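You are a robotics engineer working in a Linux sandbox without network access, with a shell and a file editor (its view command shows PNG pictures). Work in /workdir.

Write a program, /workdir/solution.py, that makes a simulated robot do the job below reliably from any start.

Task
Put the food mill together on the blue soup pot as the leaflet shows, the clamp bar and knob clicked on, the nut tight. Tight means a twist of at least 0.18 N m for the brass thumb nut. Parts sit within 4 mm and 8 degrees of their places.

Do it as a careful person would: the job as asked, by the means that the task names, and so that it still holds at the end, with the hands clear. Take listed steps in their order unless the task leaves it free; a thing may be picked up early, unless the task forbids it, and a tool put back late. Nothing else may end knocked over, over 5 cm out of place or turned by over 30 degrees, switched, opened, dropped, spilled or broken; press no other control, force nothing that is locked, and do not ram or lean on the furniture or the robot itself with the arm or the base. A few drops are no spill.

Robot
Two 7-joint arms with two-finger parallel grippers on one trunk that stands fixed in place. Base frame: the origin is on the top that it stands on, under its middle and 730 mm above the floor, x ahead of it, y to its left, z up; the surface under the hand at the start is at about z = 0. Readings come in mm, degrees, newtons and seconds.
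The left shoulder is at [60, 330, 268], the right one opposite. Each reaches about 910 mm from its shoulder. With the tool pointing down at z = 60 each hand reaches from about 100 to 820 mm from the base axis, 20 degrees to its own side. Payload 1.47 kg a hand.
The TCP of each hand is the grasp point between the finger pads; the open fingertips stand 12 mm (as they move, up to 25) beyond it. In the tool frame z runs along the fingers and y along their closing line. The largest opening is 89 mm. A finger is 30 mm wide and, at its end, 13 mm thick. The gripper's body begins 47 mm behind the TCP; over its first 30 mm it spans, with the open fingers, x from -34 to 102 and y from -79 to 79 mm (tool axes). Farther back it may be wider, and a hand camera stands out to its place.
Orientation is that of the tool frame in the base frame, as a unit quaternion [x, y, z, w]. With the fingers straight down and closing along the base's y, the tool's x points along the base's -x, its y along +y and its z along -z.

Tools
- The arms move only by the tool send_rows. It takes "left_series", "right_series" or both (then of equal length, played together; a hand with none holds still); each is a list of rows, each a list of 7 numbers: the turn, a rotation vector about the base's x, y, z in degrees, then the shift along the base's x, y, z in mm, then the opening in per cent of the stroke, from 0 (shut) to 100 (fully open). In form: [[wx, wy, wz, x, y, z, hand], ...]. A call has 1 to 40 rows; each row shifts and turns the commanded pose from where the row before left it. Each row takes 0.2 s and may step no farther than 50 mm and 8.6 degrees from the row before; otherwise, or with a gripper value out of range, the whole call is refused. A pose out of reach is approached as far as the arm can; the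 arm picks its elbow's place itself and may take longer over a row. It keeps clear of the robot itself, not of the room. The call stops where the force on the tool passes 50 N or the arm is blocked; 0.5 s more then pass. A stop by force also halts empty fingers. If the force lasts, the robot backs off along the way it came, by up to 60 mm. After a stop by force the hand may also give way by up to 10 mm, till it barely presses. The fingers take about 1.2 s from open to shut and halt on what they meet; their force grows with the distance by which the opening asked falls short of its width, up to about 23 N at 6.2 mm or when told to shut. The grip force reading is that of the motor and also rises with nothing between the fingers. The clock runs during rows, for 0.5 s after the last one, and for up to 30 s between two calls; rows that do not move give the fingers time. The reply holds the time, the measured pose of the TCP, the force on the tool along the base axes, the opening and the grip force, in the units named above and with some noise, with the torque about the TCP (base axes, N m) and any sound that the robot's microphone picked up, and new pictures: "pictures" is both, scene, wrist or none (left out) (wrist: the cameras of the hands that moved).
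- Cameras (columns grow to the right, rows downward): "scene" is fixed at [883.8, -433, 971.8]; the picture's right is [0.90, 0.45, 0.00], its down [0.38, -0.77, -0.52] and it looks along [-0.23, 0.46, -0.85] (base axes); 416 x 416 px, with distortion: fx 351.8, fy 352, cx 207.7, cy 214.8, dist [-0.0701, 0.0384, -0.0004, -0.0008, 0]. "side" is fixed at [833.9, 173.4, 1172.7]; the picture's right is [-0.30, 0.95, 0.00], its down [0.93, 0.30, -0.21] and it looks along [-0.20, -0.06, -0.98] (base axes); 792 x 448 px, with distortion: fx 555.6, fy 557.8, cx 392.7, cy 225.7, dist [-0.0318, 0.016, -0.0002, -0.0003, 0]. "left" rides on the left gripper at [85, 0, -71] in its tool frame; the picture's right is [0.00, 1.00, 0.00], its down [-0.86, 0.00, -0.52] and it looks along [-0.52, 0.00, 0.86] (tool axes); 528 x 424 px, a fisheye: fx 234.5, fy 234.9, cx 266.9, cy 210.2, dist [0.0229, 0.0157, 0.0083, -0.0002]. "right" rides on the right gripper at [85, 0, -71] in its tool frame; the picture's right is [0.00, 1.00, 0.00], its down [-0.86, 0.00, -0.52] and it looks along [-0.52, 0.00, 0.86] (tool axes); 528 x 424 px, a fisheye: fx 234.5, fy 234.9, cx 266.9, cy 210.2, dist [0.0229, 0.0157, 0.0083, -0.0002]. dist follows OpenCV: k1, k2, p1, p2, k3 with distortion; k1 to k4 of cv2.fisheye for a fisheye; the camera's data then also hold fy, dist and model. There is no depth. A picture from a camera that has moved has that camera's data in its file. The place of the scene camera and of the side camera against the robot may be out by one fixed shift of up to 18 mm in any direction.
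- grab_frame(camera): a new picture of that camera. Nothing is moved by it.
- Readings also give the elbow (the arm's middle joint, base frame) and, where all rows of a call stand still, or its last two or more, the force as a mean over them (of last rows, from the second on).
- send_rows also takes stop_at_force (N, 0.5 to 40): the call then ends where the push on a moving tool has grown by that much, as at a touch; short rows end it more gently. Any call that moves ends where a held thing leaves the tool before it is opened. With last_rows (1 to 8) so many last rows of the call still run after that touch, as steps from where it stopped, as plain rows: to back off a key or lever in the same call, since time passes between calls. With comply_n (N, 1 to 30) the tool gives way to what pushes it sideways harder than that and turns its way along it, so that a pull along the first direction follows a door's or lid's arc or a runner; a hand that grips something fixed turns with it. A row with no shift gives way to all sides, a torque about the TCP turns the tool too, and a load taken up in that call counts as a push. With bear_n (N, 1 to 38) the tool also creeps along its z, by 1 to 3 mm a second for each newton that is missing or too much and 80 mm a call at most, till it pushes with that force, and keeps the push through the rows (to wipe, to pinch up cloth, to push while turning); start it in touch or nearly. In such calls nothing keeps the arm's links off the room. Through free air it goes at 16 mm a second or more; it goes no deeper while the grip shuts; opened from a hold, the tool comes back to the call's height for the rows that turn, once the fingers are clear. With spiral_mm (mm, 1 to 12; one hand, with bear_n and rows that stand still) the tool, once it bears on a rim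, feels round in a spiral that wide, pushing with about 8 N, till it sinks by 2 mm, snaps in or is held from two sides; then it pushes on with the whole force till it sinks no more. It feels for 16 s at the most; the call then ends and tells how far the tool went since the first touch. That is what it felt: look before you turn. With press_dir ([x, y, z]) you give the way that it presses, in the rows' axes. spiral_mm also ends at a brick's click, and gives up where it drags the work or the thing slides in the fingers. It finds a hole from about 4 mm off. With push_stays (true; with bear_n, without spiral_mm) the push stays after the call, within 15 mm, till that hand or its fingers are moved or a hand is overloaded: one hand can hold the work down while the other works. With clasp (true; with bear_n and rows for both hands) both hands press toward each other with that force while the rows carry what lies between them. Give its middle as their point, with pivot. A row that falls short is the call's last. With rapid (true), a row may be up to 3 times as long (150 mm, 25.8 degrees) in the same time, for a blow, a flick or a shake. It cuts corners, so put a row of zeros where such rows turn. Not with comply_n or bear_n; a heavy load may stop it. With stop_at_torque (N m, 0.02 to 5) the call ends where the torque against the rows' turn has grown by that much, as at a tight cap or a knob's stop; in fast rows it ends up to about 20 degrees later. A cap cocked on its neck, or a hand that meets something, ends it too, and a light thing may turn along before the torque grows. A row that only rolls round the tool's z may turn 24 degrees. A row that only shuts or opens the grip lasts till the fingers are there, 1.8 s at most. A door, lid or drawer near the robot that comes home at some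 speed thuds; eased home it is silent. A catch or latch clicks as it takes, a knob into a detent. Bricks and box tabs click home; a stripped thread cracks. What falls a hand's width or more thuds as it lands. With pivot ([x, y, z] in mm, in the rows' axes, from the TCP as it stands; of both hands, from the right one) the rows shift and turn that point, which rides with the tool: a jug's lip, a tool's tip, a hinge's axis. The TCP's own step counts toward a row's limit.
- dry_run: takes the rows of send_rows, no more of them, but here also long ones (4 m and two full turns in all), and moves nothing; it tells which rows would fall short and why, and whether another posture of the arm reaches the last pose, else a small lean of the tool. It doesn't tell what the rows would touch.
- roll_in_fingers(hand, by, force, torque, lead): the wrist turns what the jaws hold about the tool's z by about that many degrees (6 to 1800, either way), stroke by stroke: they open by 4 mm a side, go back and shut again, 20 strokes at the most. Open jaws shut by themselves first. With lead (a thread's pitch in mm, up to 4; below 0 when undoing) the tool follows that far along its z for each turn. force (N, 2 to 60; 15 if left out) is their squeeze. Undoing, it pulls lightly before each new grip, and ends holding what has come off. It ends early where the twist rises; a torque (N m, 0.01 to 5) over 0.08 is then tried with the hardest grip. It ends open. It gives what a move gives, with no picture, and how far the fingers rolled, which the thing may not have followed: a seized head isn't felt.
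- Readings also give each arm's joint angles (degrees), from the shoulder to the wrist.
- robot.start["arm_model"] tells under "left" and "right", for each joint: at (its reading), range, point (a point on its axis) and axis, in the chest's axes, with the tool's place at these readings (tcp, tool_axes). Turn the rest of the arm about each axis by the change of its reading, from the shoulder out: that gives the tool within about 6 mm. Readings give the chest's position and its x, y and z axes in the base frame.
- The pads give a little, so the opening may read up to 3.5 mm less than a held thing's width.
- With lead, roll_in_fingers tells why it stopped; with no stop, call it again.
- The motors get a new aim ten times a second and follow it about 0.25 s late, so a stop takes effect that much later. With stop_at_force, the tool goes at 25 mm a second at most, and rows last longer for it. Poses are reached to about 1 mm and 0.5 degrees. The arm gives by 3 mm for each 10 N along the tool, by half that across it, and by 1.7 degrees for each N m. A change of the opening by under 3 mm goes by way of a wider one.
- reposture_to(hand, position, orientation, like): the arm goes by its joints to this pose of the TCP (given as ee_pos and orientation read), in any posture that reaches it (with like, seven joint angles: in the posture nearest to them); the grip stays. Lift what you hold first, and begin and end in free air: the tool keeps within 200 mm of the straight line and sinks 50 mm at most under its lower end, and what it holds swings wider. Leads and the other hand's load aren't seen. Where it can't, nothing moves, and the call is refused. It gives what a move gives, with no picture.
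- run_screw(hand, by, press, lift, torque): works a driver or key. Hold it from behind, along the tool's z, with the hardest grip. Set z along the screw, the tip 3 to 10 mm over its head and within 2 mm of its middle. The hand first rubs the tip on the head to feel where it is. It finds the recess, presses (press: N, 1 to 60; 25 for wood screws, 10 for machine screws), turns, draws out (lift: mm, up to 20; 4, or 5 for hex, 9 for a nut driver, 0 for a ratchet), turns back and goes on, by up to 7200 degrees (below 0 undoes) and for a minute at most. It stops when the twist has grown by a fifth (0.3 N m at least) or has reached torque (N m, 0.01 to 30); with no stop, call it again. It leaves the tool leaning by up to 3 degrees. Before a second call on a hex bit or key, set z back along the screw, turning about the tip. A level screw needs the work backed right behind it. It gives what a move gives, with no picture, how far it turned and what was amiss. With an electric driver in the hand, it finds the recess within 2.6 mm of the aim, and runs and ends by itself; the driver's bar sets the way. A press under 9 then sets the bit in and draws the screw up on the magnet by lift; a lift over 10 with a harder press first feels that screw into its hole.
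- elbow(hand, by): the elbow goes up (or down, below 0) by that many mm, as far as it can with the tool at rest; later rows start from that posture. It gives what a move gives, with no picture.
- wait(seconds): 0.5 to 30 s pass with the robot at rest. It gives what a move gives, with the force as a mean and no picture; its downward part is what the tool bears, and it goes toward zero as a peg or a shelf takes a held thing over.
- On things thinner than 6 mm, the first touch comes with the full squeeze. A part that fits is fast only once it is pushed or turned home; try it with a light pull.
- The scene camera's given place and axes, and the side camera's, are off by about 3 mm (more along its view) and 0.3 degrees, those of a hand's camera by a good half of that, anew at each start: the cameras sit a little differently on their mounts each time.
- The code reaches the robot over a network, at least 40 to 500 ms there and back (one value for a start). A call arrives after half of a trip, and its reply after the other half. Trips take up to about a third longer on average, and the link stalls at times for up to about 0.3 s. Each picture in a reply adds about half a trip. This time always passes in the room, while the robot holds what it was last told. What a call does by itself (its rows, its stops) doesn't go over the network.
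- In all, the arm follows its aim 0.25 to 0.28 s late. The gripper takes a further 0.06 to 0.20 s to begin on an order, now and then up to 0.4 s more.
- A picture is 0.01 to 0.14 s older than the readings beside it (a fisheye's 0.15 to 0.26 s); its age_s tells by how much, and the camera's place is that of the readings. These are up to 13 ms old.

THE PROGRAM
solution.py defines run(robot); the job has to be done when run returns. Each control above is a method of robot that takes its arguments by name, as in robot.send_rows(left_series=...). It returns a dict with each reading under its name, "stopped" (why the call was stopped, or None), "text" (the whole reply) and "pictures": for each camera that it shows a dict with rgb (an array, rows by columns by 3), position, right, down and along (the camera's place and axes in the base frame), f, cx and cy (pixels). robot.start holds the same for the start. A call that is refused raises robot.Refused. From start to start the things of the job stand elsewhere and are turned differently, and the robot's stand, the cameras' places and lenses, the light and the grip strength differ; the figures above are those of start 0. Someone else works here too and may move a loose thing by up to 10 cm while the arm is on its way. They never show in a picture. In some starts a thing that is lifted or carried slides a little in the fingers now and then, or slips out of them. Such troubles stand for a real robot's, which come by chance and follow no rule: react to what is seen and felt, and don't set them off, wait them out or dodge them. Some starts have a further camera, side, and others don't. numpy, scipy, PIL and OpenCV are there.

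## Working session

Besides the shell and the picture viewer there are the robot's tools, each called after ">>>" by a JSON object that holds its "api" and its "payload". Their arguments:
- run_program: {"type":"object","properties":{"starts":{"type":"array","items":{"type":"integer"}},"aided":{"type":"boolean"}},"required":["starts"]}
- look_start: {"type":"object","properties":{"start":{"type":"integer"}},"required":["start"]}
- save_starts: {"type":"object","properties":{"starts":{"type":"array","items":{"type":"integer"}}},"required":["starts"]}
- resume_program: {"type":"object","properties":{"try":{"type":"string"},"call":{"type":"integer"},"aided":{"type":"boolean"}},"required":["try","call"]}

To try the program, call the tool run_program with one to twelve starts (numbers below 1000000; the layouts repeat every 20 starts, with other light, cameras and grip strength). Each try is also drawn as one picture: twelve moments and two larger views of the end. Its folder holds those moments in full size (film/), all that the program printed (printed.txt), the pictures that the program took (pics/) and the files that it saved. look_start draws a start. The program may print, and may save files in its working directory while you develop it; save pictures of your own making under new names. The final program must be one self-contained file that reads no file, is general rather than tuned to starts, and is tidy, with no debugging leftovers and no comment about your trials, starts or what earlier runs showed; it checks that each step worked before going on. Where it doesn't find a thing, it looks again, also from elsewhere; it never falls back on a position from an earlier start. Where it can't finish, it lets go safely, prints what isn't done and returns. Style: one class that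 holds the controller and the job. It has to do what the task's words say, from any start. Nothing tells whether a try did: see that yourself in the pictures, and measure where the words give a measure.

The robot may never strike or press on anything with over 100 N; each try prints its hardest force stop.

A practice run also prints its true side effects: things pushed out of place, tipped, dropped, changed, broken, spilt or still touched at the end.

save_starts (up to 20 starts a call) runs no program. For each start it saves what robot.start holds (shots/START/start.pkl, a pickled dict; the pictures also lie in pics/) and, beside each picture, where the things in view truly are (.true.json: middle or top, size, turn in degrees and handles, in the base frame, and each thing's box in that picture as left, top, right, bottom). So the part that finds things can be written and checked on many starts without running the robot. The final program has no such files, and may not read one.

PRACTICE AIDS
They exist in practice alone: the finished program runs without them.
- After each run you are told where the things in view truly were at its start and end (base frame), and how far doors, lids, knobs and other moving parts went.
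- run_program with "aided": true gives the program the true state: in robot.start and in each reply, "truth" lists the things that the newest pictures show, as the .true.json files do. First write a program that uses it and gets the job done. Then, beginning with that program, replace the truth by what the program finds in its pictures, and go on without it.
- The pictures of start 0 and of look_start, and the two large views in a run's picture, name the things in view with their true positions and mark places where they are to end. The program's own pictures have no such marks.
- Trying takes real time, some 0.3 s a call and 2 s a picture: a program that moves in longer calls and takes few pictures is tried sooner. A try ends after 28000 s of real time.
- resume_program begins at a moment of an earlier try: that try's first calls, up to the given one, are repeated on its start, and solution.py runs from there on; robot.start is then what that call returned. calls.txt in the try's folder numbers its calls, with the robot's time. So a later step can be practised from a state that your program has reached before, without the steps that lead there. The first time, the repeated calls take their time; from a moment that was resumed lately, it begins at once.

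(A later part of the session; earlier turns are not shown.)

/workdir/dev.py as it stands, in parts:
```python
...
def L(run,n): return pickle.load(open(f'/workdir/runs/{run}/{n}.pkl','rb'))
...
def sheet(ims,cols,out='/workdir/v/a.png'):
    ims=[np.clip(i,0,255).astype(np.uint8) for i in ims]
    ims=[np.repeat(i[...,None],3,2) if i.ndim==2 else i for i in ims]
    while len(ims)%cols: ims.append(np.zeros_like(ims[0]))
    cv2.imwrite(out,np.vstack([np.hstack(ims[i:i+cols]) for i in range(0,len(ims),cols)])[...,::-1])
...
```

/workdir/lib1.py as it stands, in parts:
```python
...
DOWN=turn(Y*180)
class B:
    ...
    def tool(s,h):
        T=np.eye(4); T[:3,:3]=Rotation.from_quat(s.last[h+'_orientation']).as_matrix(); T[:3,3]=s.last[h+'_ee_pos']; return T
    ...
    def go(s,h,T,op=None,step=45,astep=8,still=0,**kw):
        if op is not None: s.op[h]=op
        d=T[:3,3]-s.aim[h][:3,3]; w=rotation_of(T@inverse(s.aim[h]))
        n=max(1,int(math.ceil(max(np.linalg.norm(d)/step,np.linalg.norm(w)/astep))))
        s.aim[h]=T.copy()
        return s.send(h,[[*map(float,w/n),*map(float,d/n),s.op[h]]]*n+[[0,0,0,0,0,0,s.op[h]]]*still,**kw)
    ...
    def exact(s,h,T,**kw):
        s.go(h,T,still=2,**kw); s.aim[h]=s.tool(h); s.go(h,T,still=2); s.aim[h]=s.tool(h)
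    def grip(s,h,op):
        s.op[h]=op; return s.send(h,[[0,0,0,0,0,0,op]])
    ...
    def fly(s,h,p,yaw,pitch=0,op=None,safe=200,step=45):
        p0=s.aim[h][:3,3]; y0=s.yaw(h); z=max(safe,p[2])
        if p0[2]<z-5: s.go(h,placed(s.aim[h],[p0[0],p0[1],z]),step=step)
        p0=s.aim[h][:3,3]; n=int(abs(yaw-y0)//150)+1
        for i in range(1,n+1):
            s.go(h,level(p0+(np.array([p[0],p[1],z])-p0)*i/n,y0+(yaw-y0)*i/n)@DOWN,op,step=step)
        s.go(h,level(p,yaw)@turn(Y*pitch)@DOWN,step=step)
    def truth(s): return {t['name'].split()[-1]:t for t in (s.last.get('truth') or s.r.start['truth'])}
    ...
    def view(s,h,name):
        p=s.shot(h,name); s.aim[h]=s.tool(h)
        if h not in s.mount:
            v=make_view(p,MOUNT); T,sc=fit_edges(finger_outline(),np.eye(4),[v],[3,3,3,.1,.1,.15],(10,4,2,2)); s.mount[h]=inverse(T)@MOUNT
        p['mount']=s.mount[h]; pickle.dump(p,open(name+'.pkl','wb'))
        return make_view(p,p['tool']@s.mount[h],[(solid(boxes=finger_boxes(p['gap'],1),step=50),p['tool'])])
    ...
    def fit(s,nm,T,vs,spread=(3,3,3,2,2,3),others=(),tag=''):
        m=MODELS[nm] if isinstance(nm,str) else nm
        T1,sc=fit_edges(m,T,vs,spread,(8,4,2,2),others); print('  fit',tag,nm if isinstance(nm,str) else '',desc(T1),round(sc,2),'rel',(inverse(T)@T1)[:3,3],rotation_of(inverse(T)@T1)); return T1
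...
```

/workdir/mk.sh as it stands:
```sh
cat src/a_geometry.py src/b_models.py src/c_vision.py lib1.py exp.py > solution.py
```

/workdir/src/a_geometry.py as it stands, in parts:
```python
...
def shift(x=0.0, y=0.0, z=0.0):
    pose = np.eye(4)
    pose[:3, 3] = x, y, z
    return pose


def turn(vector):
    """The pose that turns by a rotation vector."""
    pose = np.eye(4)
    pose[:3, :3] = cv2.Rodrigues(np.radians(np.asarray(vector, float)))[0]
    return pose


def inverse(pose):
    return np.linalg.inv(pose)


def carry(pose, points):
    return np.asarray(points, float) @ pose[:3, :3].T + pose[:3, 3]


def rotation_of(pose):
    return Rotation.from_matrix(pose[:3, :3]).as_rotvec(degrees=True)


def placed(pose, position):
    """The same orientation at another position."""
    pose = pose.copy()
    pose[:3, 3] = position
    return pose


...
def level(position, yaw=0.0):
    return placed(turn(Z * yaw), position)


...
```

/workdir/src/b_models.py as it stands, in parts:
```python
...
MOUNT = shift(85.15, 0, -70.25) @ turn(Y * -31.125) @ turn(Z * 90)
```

View /workdir/v/a.png

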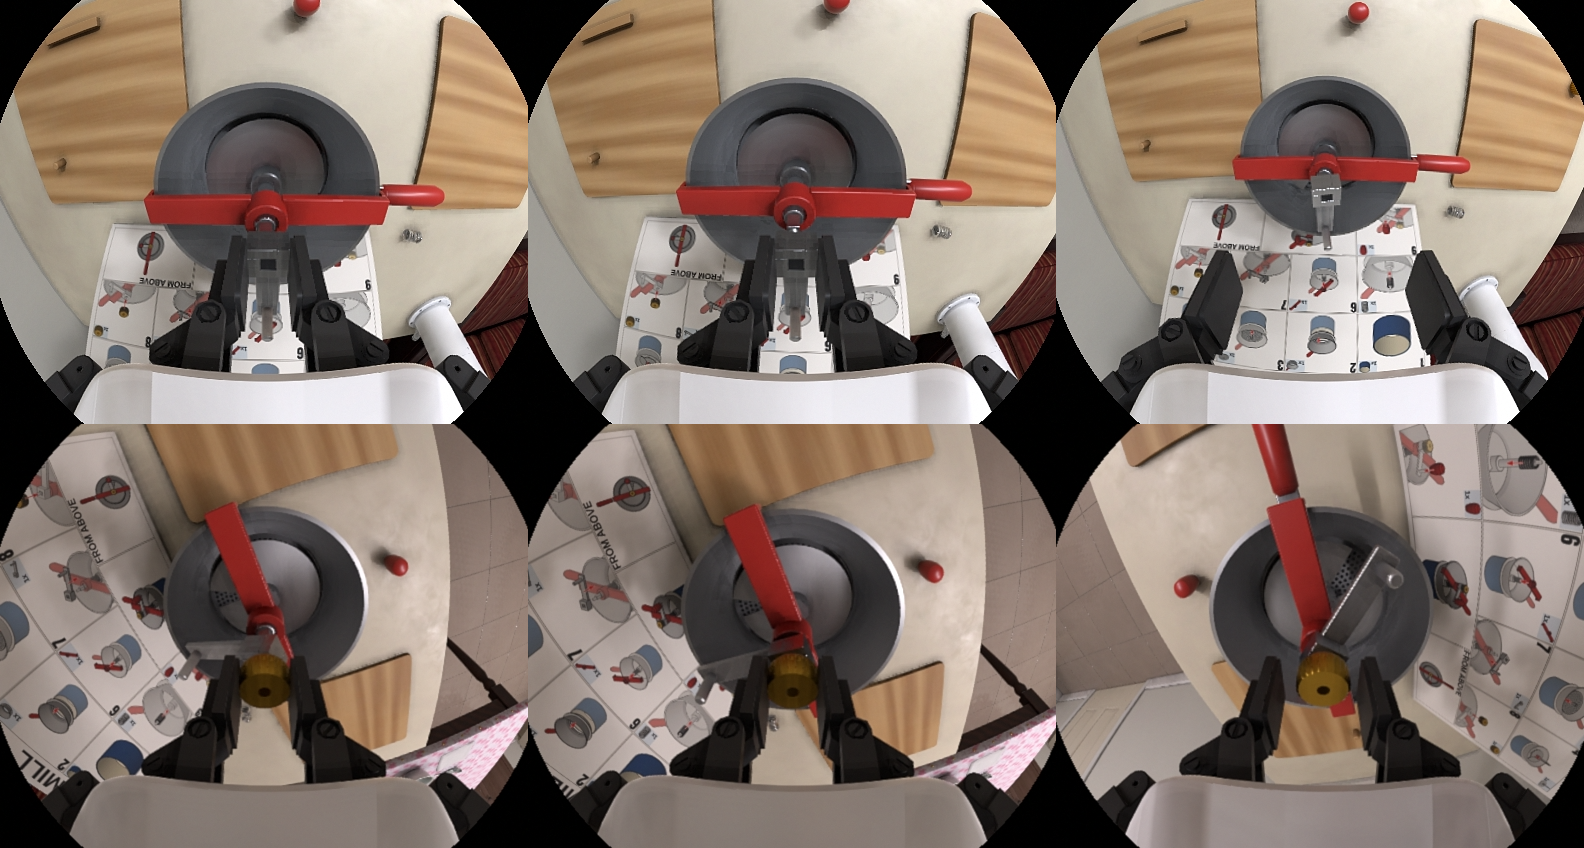

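View /workdir/runs/008_start8/film.png

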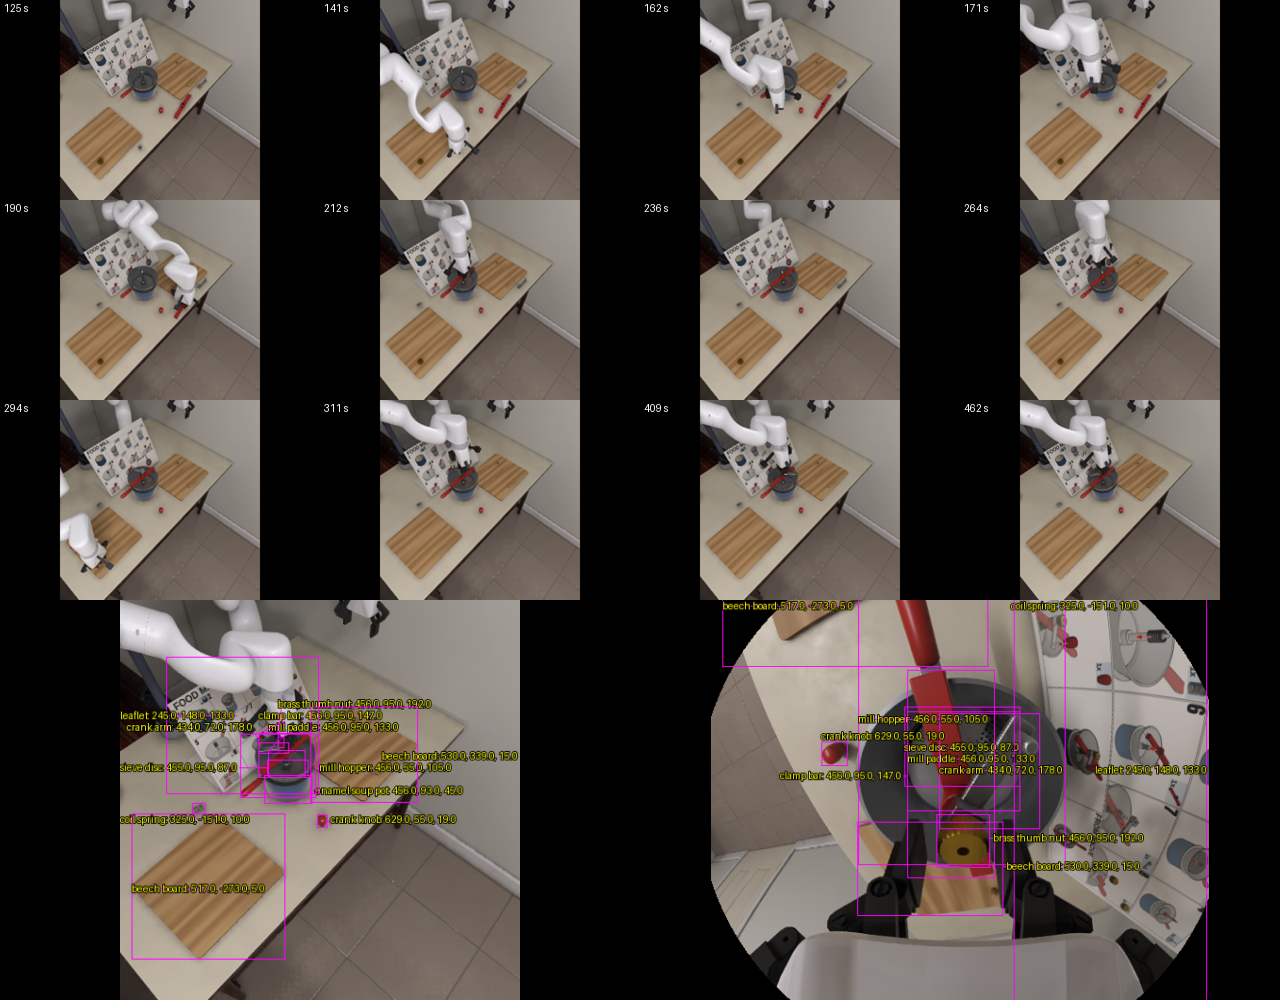

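```bash
cd /workdir; ls -la --time-style=full-iso runs/00[678]*/printed.txt runs/00[678]*/l0.pkl; cat > t6.py <<'EOF'
from dev import *
for s in range(20):
    T={}
    for f in glob.glob(f'shots/{s}/pics/*.true.json'):
        for t in json.load(open(f))['things']: T.setdefault(t['name']+(str(int(t['centre'][1]>100)) if 'board' in t['name'] else ''),t)
    st=pickle.load(open(f'shots/{s}/start.pkl','rb'))
    def d(n):
        if n not in T: return '   -   '
        c=T[n]['centre']; return '%3d/%3d'%(math.hypot(c[0]-60,c[1]-330),math.hypot(c[0]-60,c[1]+330))
    print(s,T['enamel soup pot']['centre'][:2],'pot',d('enamel soup pot'),*[n.split()[-1][:4]+' '+d(n) for n in['mill hopper','sieve disc','mill paddle','coil spring','clamp bar','crank arm','brass thumb nut','crank knob']],'side' in st['pictures'], st['chest position'])
print(json.dumps(st['arm_model'])[:2500])
EOF
python3 t6.py
```

```text
-rw-r--r-- 1 agent agent 674264 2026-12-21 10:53:10.998649493 +0000 runs/006_start8/l0.pkl
-rw-r--r-- 1 agent agent   3264 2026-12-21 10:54:43.515652984 +0000 runs/006_start8/printed.txt
-rw-r--r-- 1 agent agent 674391 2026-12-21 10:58:19.172207522 +0000 runs/007_start8/l0.pkl
-rw-r--r-- 1 agent agent   3627 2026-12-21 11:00:06.571638476 +0000 runs/007_start8/printed.txt
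-rw-r--r-- 1 agent agent 674514 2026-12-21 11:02:57.044256543 +0000 runs/008_start8/l0.pkl
-rw-r--r-- 1 agent agent   5132 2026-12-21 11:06:34.239621066 +0000 runs/008_start8/printed.txt
0 [458.0, 177.0] pot 426/644 hopp 641/461 disc 424/830 padd 388/946 spri 879/566 bar 576/830 arm 616/1042 nut 660/781 knob 786/548 True [0.1, 0.1, 267.9]
1 [527.0, -1.0] pot 572/571 hopp 776/423 disc 400/652 padd 362/763 spri 750/658 bar 476/813 arm 578/787 nut 938/620 knob 863/641 True [0.1, 0.0, 267.9]
2 [498.0, -75.0] pot 596/506 hopp 795/409 disc 523/647 padd 350/755 spri 861/587 bar 582/891 arm 697/705 nut 987/605 knob 707/616 True [0.1, -0.1, 268.1]
3 [482.0, -32.0] pot 555/516 hopp 779/312 disc 380/689 padd 321/847 spri 617/641 bar 584/877 arm 551/732 nut 684/449 knob 911/577 True [-0.1, -0.1, 268.0]
4 [515.0, -76.0] pot 609/521 hopp 821/427 disc 425/589 padd 535/761 spri 782/631 bar 639/855 arm 640/717 nut 770/671 knob 903/659 True [0.1, 0.1, 267.9]
5 [441.0, 10.0] pot 497/510 hopp 839/417 disc 397/671 padd 459/857 spri 774/571 bar 626/942 arm 448/603 nut 686/654 knob 636/694 True [-0.0, 0.1, 267.9]
6 [669.0, -30.0] pot 707/678 hopp 801/425 disc 431/657 padd 350/796 spri 626/455 bar 523/784 arm 551/593 nut 590/543 knob 721/551 True [0.1, 0.0, 268.1]
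7 [447.0, 128.0] pot 436/599 hopp 699/424 disc 512/904 padd 401/919 spri 557/541 bar 604/710 arm 669/1055 nut 737/643 knob 520/386 True [0.3, -0.1, 268.0]
8 [456.0, 93.0] pot 461/579 hopp 739/415 disc 384/707 padd 500/942 spri 813/652 bar 660/810 arm 630/950 nut 875/539 knob 631/687 True [0.2, 0.1, 268.0]
9 [592.0, 24.0] pot 613/639 hopp 701/430 disc 466/748 padd 296/786 spri 884/594 bar 485/925 arm 655/915 nut 891/507 knob 511/482 True [0.0, 0.1, 267.9]
10 [627.0, -37.0] pot 675/638 hopp 857/442 disc 444/582 padd 357/784 spri 639/428 bar 516/870 arm 631/816 nut 570/432 knob 686/474 True [-0.1, 0.0, 268.1]
11 [566.0, 69.0] pot 569/644 hopp 733/432 disc 380/626 padd 366/857 spri 863/655 bar 508/803 arm 627/951 nut 926/633 knob 464/544 True [-0.0, 0.2, 268.0]
12 [466.0, 54.0] pot 490/558 hopp 752/358 disc 376/734 padd 496/940 spri 729/672 bar 647/826 arm 564/727 nut 615/463 knob 641/406 True [-0.0, -0.0, 268.1]
13 [447.0, 53.0] pot 475/544 hopp 733/390 disc 399/681 padd 347/863 spri 959/593 bar 512/814 arm 607/772 nut 740/701 knob 601/588 True [0.1, -0.1, 268.0]
14 [608.0, 64.0] pot 609/674 hopp 794/414 disc 429/568 padd 355/871 spri 710/548 bar 502/845 arm 645/884 nut 917/637 knob 835/538 True [0.0, 0.2, 267.9]
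15 [447.0, 8.0] pot 503/513 hopp 743/364 disc 368/661 padd 579/897 spri 831/481 bar 315/780 arm 616/663 nut 770/632 knob 672/594 True [0.1, -0.0, 268.1]
16 [504.0, 54.0] pot 522/587 hopp 739/435 disc 482/921 padd 322/870 spri 695/645 bar 552/817 arm 751/722 nut 360/560 knob 915/497 True [0.0, -0.1, 268.1]
17 [583.0, -75.0] pot 661/581 hopp 960/517 disc 456/611 padd 370/710 spri 1034/662 bar 543/863 arm 652/783 nut 548/374 knob 683/731 True [0.1, -0.0, 267.9]
18 [660.0, -37.0] pot 703/667 hopp 821/378 disc 499/584 padd 358/781 spri 953/625 bar 520/784 arm 640/862 nut 970/563 knob 601/512 True [0.1, 0.0, 268.1]
19 [506.0, 32.0] pot 536/574 hopp 831/453 disc 419/680 padd 416/882 spri 636/758 bar 524/838 arm 612/944 nut 640/692 knob 958/643 True [0.1, 0.1, 268.2]
{"left": {"at": [34.19, -30.11, -16.31, 125.76, -8.15, 83.4, -159.05], "range": [[-175.0, 175.0], [-116.0, 118.0], [-175.0, 175.0], [-3.0, 181.0], [-175.0, 175.0], [-95.0, 178.0], [-175.0, 175.0]], "point": [[60.0, 330.0, 0.0], [60.0, 330.0, 0.0], [-61.6, 412.6, 253.5], [-17.2, 400.3, 278.8], [312.7, 285.9, 315.6], [312.7, 285.9, 315.6], [383.7, 258.7, 218.6]], "axis": [[0.0, 0.0, -1.0], [0.562, 0.8271, 0.0], [0.4149, -0.2819, -0.8651], [0.3384, 0.9304, -0.1409], [-0.9278, 0.3548, 0.115], [0.3572, 0.934, 0.0], [0.0001, 0.0, 1.0]], "slides": [false, false, false, false, false, false, false], "tcp": [383.7, 258.7, 68.8], "tool_axes": [[-1.0, -0.0004, 0.0001], [-0.0004, 1.0, 0.0], [-0.0001, 0.0, -1.0]]}, "right": {"at": [86.09, -24.4, -52.31, 119.97, -19.74, 76.26, -138.72], "range": [[-175.0, 175.0], [-116.0, 118.0], [-175.0, 175.0], [-3.0, 181.0], [-175.0, 175.0], [-95.0, 178.0], [-175.0, 175.0]], "point": [[60.0, -330.0, 0.0], [60.0, -330.0, 0.0], [51.8, -450.8, 266.9], [95.2, -424.4, 280.1], [375.7, -213.3, 270.2],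 [375.7, -213.3, 270.2], [433.0, -163.3, 173.3]], "axis": [[0.0, 0.0, 1.0], [-0.9977, 0.0681, 0.0], [-0.0281, -0.4121, 0.9107], [-0.5609, 0.7606, 0.3269], [0.7308, 0.6404, -0.2362], [-0.6593, 0.7519, -0.0014], [0.002, -0.0001, -1.0]], "slides": [false, false, false, false, false, false, false], "tcp": [433.3, -163.3, 23.5], "tool_axes": [[-1.0, 0.0005, -0.002], [0.0005, 1.0, -0.0001], [0.002, -0.0001, -1.0]]}}
```

```bash
cd /workdir && paste <(sed -n '66,92p' runs/007_start8/calls.txt) <(sed -n '66,92p' runs/008_start8/calls.txt); ls runs/008_start8/pics | head -50 | tr '\n' ' '; cat > t5.py <<'EOF'
from dev import *
ims=[]
for n in ['n30','n31','n32','n2','c3']:
    p=L('008_start8',n); ims.append(cv2.resize(p['rgb'][150:300,190:340],(450,450),interpolation=cv2.INTER_CUBIC))
ims.append(cv2.resize(L('008_start8','n0')['rgb'][130:280,190:340],(450,450),interpolation=cv2.INTER_CUBIC))
sheet(ims,3)
EOF
python3 t5.py
```

```text
66 125.2 s send_rows	66 125.2 s send_rows
67 126.2 s send_rows	67 126.2 s send_rows
68 127.4 s send_rows	68 127.4 s send_rows
69 128.8 s send_rows	69 128.8 s send_rows
70 133.0 s send_rows	70 132.8 s send_rows
71 134.0 s send_rows	71 133.8 s send_rows
72 135.0 s send_rows	72 134.8 s send_rows
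73 137.3 s send_rows	73 136.4 s send_rows
74 139.3 s send_rows	74 137.5 s send_rows
75 141.0 s send_rows	75 139.2 s send_rows
76 143.0 s send_rows	76 141.2 s send_rows
77 144.4 s send_rows	77 142.6 s send_rows
78 146.2 s send_rows	78 144.4 s send_rows
79 149.5 s send_rows	79 147.6 s send_rows
80 154.1 s send_rows	80 150.5 s send_rows
81 155.2 s send_rows	81 151.5 s send_rows
82 156.4 s send_rows	82 152.7 s send_rows
83 158.0 s send_rows	83 154.3 s send_rows
84 159.4 s send_rows	84 155.7 s send_rows
85 164.9 s send_rows	85 161.5 s send_rows
86 166.1 s send_rows	86 162.6 s send_rows
87 167.7 s send_rows	87 164.3 s send_rows
88 169.4 s send_rows	88 166.1 s send_rows
89 171.2 s send_rows	89 167.9 s send_rows
90 172.4 s send_rows	90 169.1 s send_rows
91 173.8 s send_rows	91 170.7 s send_rows
92 178.2 s send_rows	92 174.1 s send_rows
165_left.json 165_left.png 166_right.json 166_right.png 171_left.json 171_left.png 181_left.json 181_left.png 185_left.json 185_left.png 189_left.json 189_left.png 198_right.json 198_right.png 207_right.json 207_right.png 212_right.json 212_right.png 215_right.json 215_right.png 218_right.json 218_right.png 221_right.json 221_right.png 
```

View /workdir/v/a.png

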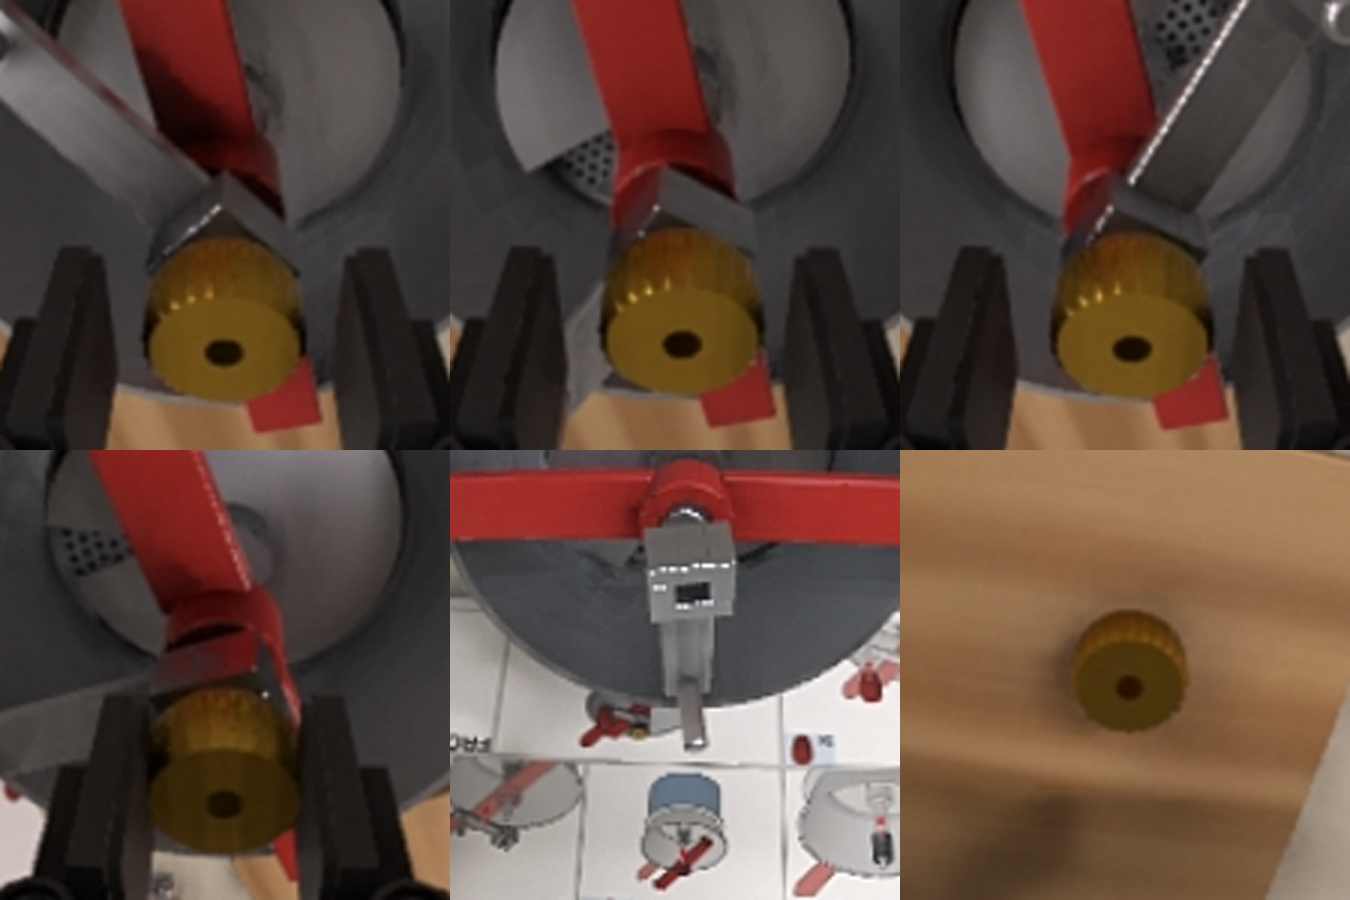

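```bash
cd /workdir && cp exp.py exp3.py && cat > exp.py <<'EOF'
def roll(b,R,**kw):
    b.last=b.r.roll_in_fingers(hand=R,**kw); b.aim[R]=b.tool(R); b.op[R]=b.last['right_finger_gap']/.89
    print([l for l in b.last['text'].split('\n') if not l.startswith(('left_','right_','chest'))],[k for k in b.last if not k.startswith(('left_','right_','chest'))]); b.st(R); b.st('left'); print(b.last['right_joint angles'])
def run(robot):
    b=B(robot); R,Lf='right','left'
    b.mount[R]=MOUNT
    b.view(Lf,'l0')
    roll(b,R,by=90,force=15,torque=0.25,lead=1.0)
    v=b.view(R,'n3'); t=b.truth(); print(t['arm'],t['nut'],t['paddle'])
    C=level([*t['paddle']['centre'][:2],163.5],t['arm']['yaw']); y=t['arm']['yaw']
    pin=carry(C,[62,0,20])
    T=placed(turn(Z*y)@turn(Y*80)@turn(Z*180)@DOWN,pin)@shift(z=-16); print(T)
    b.fly(Lf,[T[0,3],T[1,3]+170,280],y+180,safe=280)
    b.go(Lf,T@shift(z=-100),astep=6); print(b.last['left_joint angles'],b.last['left_elbow']); b.view(Lf,'k0')
    b.exact(Lf,T@shift(z=-40),op=30,step=15); b.view(Lf,'k1')
    b.go(Lf,T,step=5,stop_at_force=3); b.exact(Lf,T); b.st(Lf,'at pin'); b.grip(Lf,0); b.st(Lf,'shut'); b.view(Lf,'k2')
    for i in range(6):
        roll(b,R,by=720,force=15,torque=0.25,lead=1.0)
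        v=b.view(R,'n4%d'%i); t=b.truth(); print(t['arm'],t['nut']); b.fit('nut',level([*t['nut']['centre'][:2],t['nut']['foot_top_z'][0]]),[v],(1,1,2,2,2,.01))
        if b.last['right_ee_pos'][2]<200 or t['nut']['foot_top_z'][0]<178.5 and i>0 and prev==t['nut']['foot_top_z'][0]: break
        prev=t['nut']['foot_top_z'][0]
EOF
sh mk.sh
```

```text
(no output)
```

>>> {"api": "resume_program", "payload": {"try": "008_start8", "call": 173, "aided": true}}

```text
start 8: the program ran to its end; ended at 669 s after 28 calls; force stops 0; side effects: none; picture: runs/009_start8/film.png
truly, at the start (base frame, mm): enamel soup pot middle [456.0, 93.0, 45.0], turned -172.0 degrees; mill hopper middle [473.0, -284.0, 44.0], turned -89.0 degrees; sieve disc middle [439.0, 267.0, 22.0], turned 8.0 degrees; mill paddle middle [536.0, 484.0, 65.0], turned 82.0 degrees; coil spring middle [695.0, -179.0, 15.0], turned -27.0 degrees; crank arm middle [688.0, 383.0, 15.0], turned 89.0 degrees; clamp bar middle [700.0, 167.0, 16.0], turned 101.0 degrees; brass thumb nut middle [599.0, -360.0, 17.0], turned -142.0 degrees; crank knob middle [629.0, 55.0, 19.0], turned -110.0 degrees; leaflet middle [245.0, 148.0, 133.0], turned 89.0 degrees; beech board middle [520.0, 340.0, 15.0], turned 90.0 degrees; beech board middle [517.0, -273.0, 5.0], turned 91.0 degrees
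truly, at the end (base frame, mm): enamel soup pot middle [456.0, 93.0, 45.0], turned -172.0 degrees; mill hopper middle [457.0, 52.0, 105.0], turned -91.0 degrees; sieve disc middle [457.0, 91.0, 87.0], turned 10.0 degrees; mill paddle middle [457.0, 91.0, 134.0], turned -55.0 degrees; coil spring middle [328.0, -168.0, 10.0], turned 174.0 degrees; crank arm middle [607.0, 290.0, 19.0], turned 116.0 degrees; clamp bar middle [457.0, 92.0, 147.0], turned 89.0 degrees; brass thumb nut middle [457.0, 92.0, 192.0], turned -167.0 degrees; crank knob middle [629.0, 55.0, 19.0], turned -110.0 degrees; leaflet middle [273.0, 61.0, 133.0], turned 87.0 degrees; beech board middle [530.0, 339.0, 15.0], turned 91.0 degrees; beech board middle [517.0, -273.0, 5.0], turned 91.0 degrees
d: 720.0', 'strokes: 6'] ['stopped', 'text', 'time_s', 'hardest press of base, trunk or arm so far', 'stops so far', 'fingers rolled', 'strokes', 'truth', 'pictures']
 right 561.8 [458.6, 93.8, 214.8] F [0.2, -0.7, 0.5] T [-0.04, 0.0, 0.02] gap 40.8 0.0
 left 561.8 [423.1, 166.6, 185.6] F [0.2, 0.2, 0.5] T [-0.01, -0.01, -0.02] gap 0.3 21.7
[39.4, 24.1, 9.2, 87.1, -4.1, 71.0, 70.7]
{'name': 'crank arm', 'centre': [607.0, 290.0, 19.0], 'size': [83.0, 22.0, 30.0], 'yaw': 116.0, 'tilt': 90, 'foot_top_z': [6.0, 32.0]} {'name': 'brass thumb nut', 'centre': [457.0, 92.0, 193.0], 'size': [28.0, 27.0, 16.0], 'yaw': -166.0, 'tilt': 1, 'foot_top_z': [185.0, 201.0]}
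  fit  nut [457.6   93.4  183.59] yaw 0.0 tilt 1.1 0.7 rel [ 0.6   1.4  -1.41] [-1.04 -0.27  0.  ]
['time_s: 614.5', 'hardest press of base, trunk or arm so far: 43 N', 'stops so far: 1', 'fingers rolled: 720.0', 'strokes: 6'] ['stopped', 'text', 'time_s', 'hardest press of base, trunk or arm so far', 'stops so far', 'fingers rolled', 'strokes', 'truth', 'pictures']
 right 614.5 [459.0, 94.2, 214.8] F [0.3, 0.8, 0.0] T [0.02, -0.01, 0.02] gap 40.8 0.1
 left 614.5 [423.1, 166.6, 185.6] F [0.0, -0.7, -0.5] T [0.01, -0.02, 0.0] gap 0.3 22.0
[39.8, 24.3, 8.9, 86.8, -4.2, 71.2, 71.3]
{'name': 'crank arm', 'centre': [607.0, 290.0, 19.0], 'size': [83.0, 22.0, 30.0], 'yaw': 116.0, 'tilt': 90, 'foot_top_z': [6.0, 32.0]} {'name': 'brass thumb nut', 'centre': [457.0, 92.0, 193.0], 'size': [28.0, 27.0, 16.0], 'yaw': -166.0, 'tilt': 0, 'foot_top_z': [185.0, 201.0]}
  fit  nut [457.26  93.24 183.45] yaw -0.0 tilt 0.6 0.71 rel [ 0.26  1.24 -1.55] [-0.51 -0.32 -0.  ]
['time_s: 667.1', 'hardest press of base, trunk or arm so far: 43 N', 'stops so far: 1', 'fingers rolled: 720.0', 'strokes: 6'] ['stopped', 'text', 'time_s', 'hardest press of base, trunk or arm so far', 'stops so far', 'fingers rolled', 'strokes', 'truth', 'pictures']
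 right 667.1 [458.4, 93.7, 215.1] F [0.2, -0.1, -0.3] T [0.01, -0.04, 0.01] gap 40.8 0.0
 left 667.1 [423.1, 166.6, 185.6] F [-0.7, -0.8, -0.5] T [-0.01, -0.01, 0.0] gap 0.3 22.1
[40.0, 24.8, 8.8, 85.9, -4.3, 72.3, 72.2]
{'name': 'crank arm', 'centre': [607.0, 290.0, 19.0], 'size': [83.0, 22.0, 30.0], 'yaw': 116.0, 'tilt': 90, 'foot_top_z': [6.0, 32.0]} {'name': 'brass thumb nut', 'centre': [457.0, 92.0, 192.0], 'size': [28.0, 27.0, 16.0], 'yaw': -167.0, 'tilt': 1, 'foot_top_z': [184.0, 200.0]}
  fit  nut [457.54  92.9  182.46] yaw 0.0 tilt 0.7 0.72 rel [ 0.54  0.9  -1.54] [-0.7   0.04  0.  ]
```

```bash
cd /workdir; paste <(sed -n '76,84p;138,152p' runs/008_start8/calls.txt) <(sed -n '76,84p;138,152p' runs/009_start8/calls.txt); cut -c1-260 runs/009_start8/printed.txt | head -40
```

```text
76 141.2 s send_rows	76 141.2 s send_rows
77 142.6 s send_rows	77 142.6 s send_rows
78 144.4 s send_rows	78 144.4 s send_rows
79 147.6 s send_rows	79 147.6 s send_rows
80 150.5 s send_rows	80 150.5 s send_rows
81 151.5 s send_rows	81 151.5 s send_rows
82 152.7 s send_rows	82 152.7 s send_rows
83 154.3 s send_rows	83 154.3 s send_rows
84 155.7 s send_rows	84 155.7 s send_rows
138 251.0 s send_rows	138 250.7 s send_rows
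139 252.8 s send_rows	139 252.5 s send_rows
140 254.2 s send_rows	140 253.9 s send_rows
141 255.8 s send_rows	141 255.5 s send_rows
142 259.0 s send_rows	142 258.7 s send_rows
143 263.6 s send_rows	143 261.3 s send_rows
144 264.8 s send_rows	144 262.3 s send_rows
145 265.9 s send_rows	145 263.5 s send_rows
146 267.6 s send_rows	146 265.1 s send_rows
147 268.9 s send_rows	147 266.5 s send_rows
148 270.2 s send_rows	148 269.7 s send_rows
149 271.4 s send_rows	149 270.9 s send_rows
150 273.1 s send_rows	150 273.1 s send_rows
151 274.5 s send_rows	151 274.5 s send_rows
152 276.1 s send_rows	152 276.3 s send_rows
['time_s: 323.9', 'stops so far: 1', 'fingers rolled: 90.0', 'strokes: 2'] ['stopped', 'text', 'time_s', 'stops so far', 'fingers rolled', 'strokes', 'truth', 'pictures']
 right 323.9 [459.7, 96.1, 214.5] F [0.8, 0.9, -0.2] T [-0.02, 0.0, 0.0] gap 41.6 0.1
 left 323.9 [542.0, 601.4, 290.2] F [0.3, -0.8, -0.1] T [0.0, -0.01, 0.02] gap 88.5 0.0
[57.9, 23.1, -13.7, 89.4, 5.9, 68.0, 63.1]
{'name': 'crank arm', 'centre': [607.0, 290.0, 19.0], 'size': [83.0, 22.0, 30.0], 'yaw': 116.0, 'tilt': 90, 'foot_top_z': [6.0, 32.0]} {'name': 'brass thumb nut', 'centre': [458.0, 96.0, 193.0], 'size': [28.0, 27.0, 16.0], 'yaw': -170.0, 'tilt': 0, 'foot_top_z
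[[ -0.08   0.9    0.43 423.91]
 [  0.16   0.44  -0.89 165.89]
 [ -0.98   0.    -0.17 186.28]
 [  0.     0.     0.     1.  ]]
[85.8, 29.9, -119.9, 163.6, 88.3, 109.4, 28.5] [115.1, 211.9, 533.4]
   ! the left forearm leant on something, up to 40 N
   ! the left forearm leant on something, up to 43 N
   ! the left forearm leant on something, up to 39 N
   ! the left forearm leant on something, up to 28 N
at pin left 349.7 [423.1, 166.6, 185.6] F [-0.2, 0.2, -0.6] T [0.02, 0.03, 0.02] gap 27.7 0.1
shut left 351.1 [423.1, 166.6, 185.5] F [0.7, 0.5, 0.5] T [-0.01, 0.01, 0.0] gap 0.3 22.0
['time_s: 403.8', 'hardest press of base, trunk or arm so far: 43 N', 'stops so far: 1', 'fingers rolled: 720.0', 'strokes: 6'] ['stopped', 'text', 'time_s', 'hardest press of base, trunk or arm so far', 'stops so far', 'fingers rolled', 'strokes', 'truth', 'p
 right 403.8 [458.4, 95.0, 215.0] F [0.8, 0.5, -1.0] T [0.02, -0.01, 0.0] gap 40.8 0.1
 left 403.8 [423.1, 166.6, 185.6] F [1.3, -0.1, 0.1] T [0.02, 0.01, 0.01] gap 0.3 21.6
[44.6, 22.3, 2.8, 89.9, -1.2, 67.7, 68.0]
{'name': 'crank arm', 'centre': [607.0, 290.0, 19.0], 'size': [83.0, 22.0, 30.0], 'yaw': 116.0, 'tilt': 90, 'foot_top_z': [6.0, 32.0]} {'name': 'brass thumb nut', 'centre': [458.0, 96.0, 193.0], 'size': [28.0, 27.0, 16.0], 'yaw': -166.0, 'tilt': 0, 'foot_top_z
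  fit  nut [458.58  96.86 183.84] yaw 0.0 tilt 0.4 0.71 rel [ 0.58  0.86 -1.16] [-0.37 -0.17  0.  ]
['time_s: 456.6', 'hardest press of base, trunk or arm so far: 43 N', 'stops so far: 1', 'fingers rolled: 720.0', 'strokes: 6'] ['stopped', 'text', 'time_s', 'hardest press of base, trunk or arm so far', 'stops so far', 'fingers rolled', 'strokes', 'truth', 'p
 right 456.6 [456.8, 94.6, 214.5] F [0.9, 0.6, 0.2] T [0.02, 0.04, -0.01] gap 40.8 0.0
 left 456.6 [423.1, 166.6, 185.6] F [-0.4, 0.2, 0.2] T [0.01, 0.0, 0.04] gap 0.3 22.1
[40.5, 22.6, 7.8, 89.6, -3.3, 68.4, 69.7]
{'name': 'crank arm', 'centre': [607.0, 290.0, 19.0], 'size': [83.0, 22.0, 30.0], 'yaw': 116.0, 'tilt': 90, 'foot_top_z': [6.0, 32.0]} {'name': 'brass thumb nut', 'centre': [457.0, 94.0, 193.0], 'size': [28.0, 27.0, 16.0], 'yaw': -166.0, 'tilt': 0, 'foot_top_z
  fit  nut [457.25  95.39 183.82] yaw 0.0 tilt 0.6 0.7 rel [ 0.25  1.39 -1.18] [-0.48 -0.38  0.  ]
['time_s: 509.2', 'hardest press of base, trunk or arm so far: 43 N', 'stops so far: 1', 'fingers rolled: 720.0', 'strokes: 6'] ['stopped', 'text', 'time_s', 'hardest press of base, trunk or arm so far', 'stops so far', 'fingers rolled', 'strokes', 'truth', 'p
 right 509.2 [457.1, 93.7, 214.5] F [-0.3, -0.2, 0.4] T [0.0, -0.04, -0.01] gap 40.8 0.1
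 left 509.2 [423.1, 166.6, 185.6] F [0.5, -0.4, 0.5] T [0.0, 0.01, 0.02] gap 0.3 22.0
[39.8, 23.0, 8.9, 89.1, -4.2, 69.2, 70.7]
{'name': 'crank arm', 'centre': [607.0, 290.0, 19.0], 'size': [83.0, 22.0, 30.0], 'yaw': 116.0, 'tilt': 90, 'foot_top_z': [6.0, 32.0]} {'name': 'brass thumb nut', 'centre': [457.0, 93.0, 193.0], 'size': [28.0, 27.0, 16.0], 'yaw': -166.0, 'tilt': 0, 'foot_top_z
  fit  nut [457.64  94.18 183.74] yaw 0.0 tilt 0.7 0.7 rel [ 0.64  1.18 -1.26] [-0.62 -0.36  0.  ]
['time_s: 561.8', 'hardest press of base, trunk or arm so far: 43 N', 'stops so far: 1', 'fingers rolled: 720.0', 'strokes: 6'] ['stopped', 'text', 'time_s', 'hardest press of base, trunk or arm so far', 'stops so far', 'fingers rolled', 'strokes', 'truth', 'p
 right 561.8 [458.6, 93.8, 214.8] F [0.2, -0.7, 0.5] T [-0.04, 0.0, 0.02] gap 40.8 0.0
 left 561.8 [423.1, 166.6, 185.6] F [0.2, 0.2, 0.5] T [-0.01, -0.01, -0.02] gap 0.3 21.7
[39.4, 24.1, 9.2, 87.1, -4.1, 71.0, 70.7]
{'name': 'crank arm', 'centre': [607.0, 290.0, 19.0], 'size': [83.0, 22.0, 30.0], 'yaw': 116.0, 'tilt': 90, 'foot_top_z': [6.0, 32.0]} {'name': 'brass thumb nut', 'centre': [457.0, 92.0, 193.0], 'size': [28.0, 27.0, 16.0], 'yaw': -166.0, 'tilt': 1, 'foot_top_z
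  fit  nut [457.6   93.4  183.59] yaw 0.0 tilt 1.1 0.7 rel [ 0.6   1.4  -1.41] [-1.04 -0.27  0.  ]
```

View /workdir/runs/009_start8/film.png

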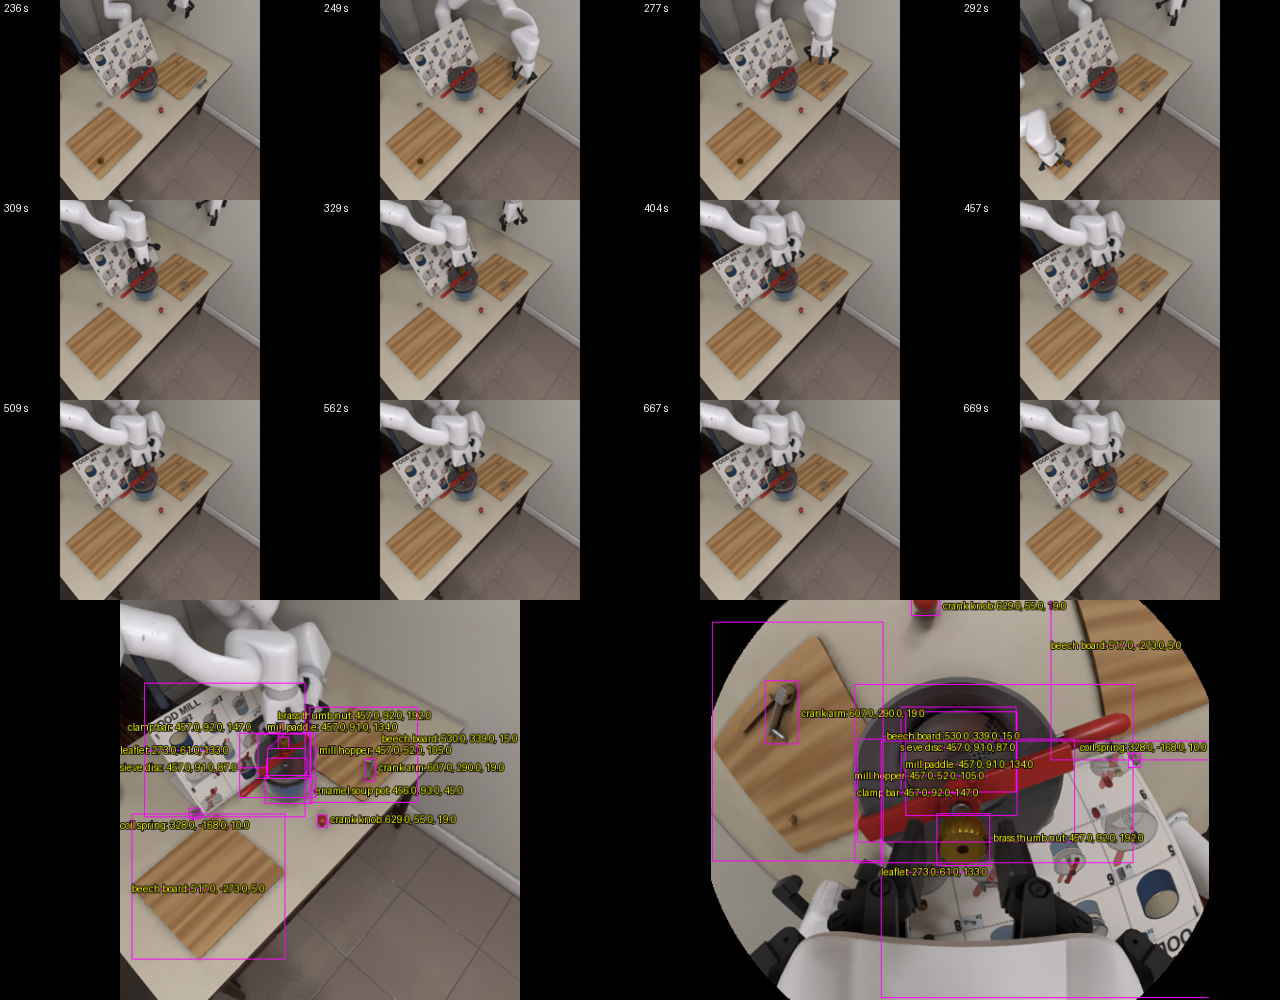

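```bash
cd /workdir && cp exp.py exp4.py && cat > exp.py <<'EOF'
def both(b,Tl,Tr):
    ds={};n=1
    for h,T in(('left',Tl),('right',Tr)):
        d=T[:3,3]-b.aim[h][:3,3]; w=rotation_of(T@inverse(b.aim[h])); ds[h]=np.r_[w,d]; b.aim[h]=T
        n=max(n,int(math.ceil(max(np.linalg.norm(d)/48,np.linalg.norm(w)/8.4))))
    b.last=b.r.send_rows(**{h+'_series':[[*map(float,ds[h]/n),100]]*n+[[0]*6+[100]]*2 for h in ds},pictures='wrist')
def keep(b,out):
    for h in('left','right'):
        p=dict(b.last['pictures'][h]); p['tool']=b.tool(h); p['gap']=b.last[h+'_finger_gap']; p['hand']=h; p['truth']=b.last.get('truth'); p['joints']=b.last[h+'_joint angles']; p['elbow']=b.last[h+'_elbow']; out.append(p)
def run(robot):
    b=B(robot); out=[]; keep(b,out)
    for (xl,yl),(xr,yr) in(((560,200),(470,-460)),((480,380),(570,-280)),((560,560),(490,-100))):
        both(b,level([xl,yl,290],90)@DOWN,level([xr,yr,290],-90)@DOWN); keep(b,out)
    pickle.dump(out,open('survey.pkl','wb'))
EOF
sh mk.sh
```

```text
(no output)
```

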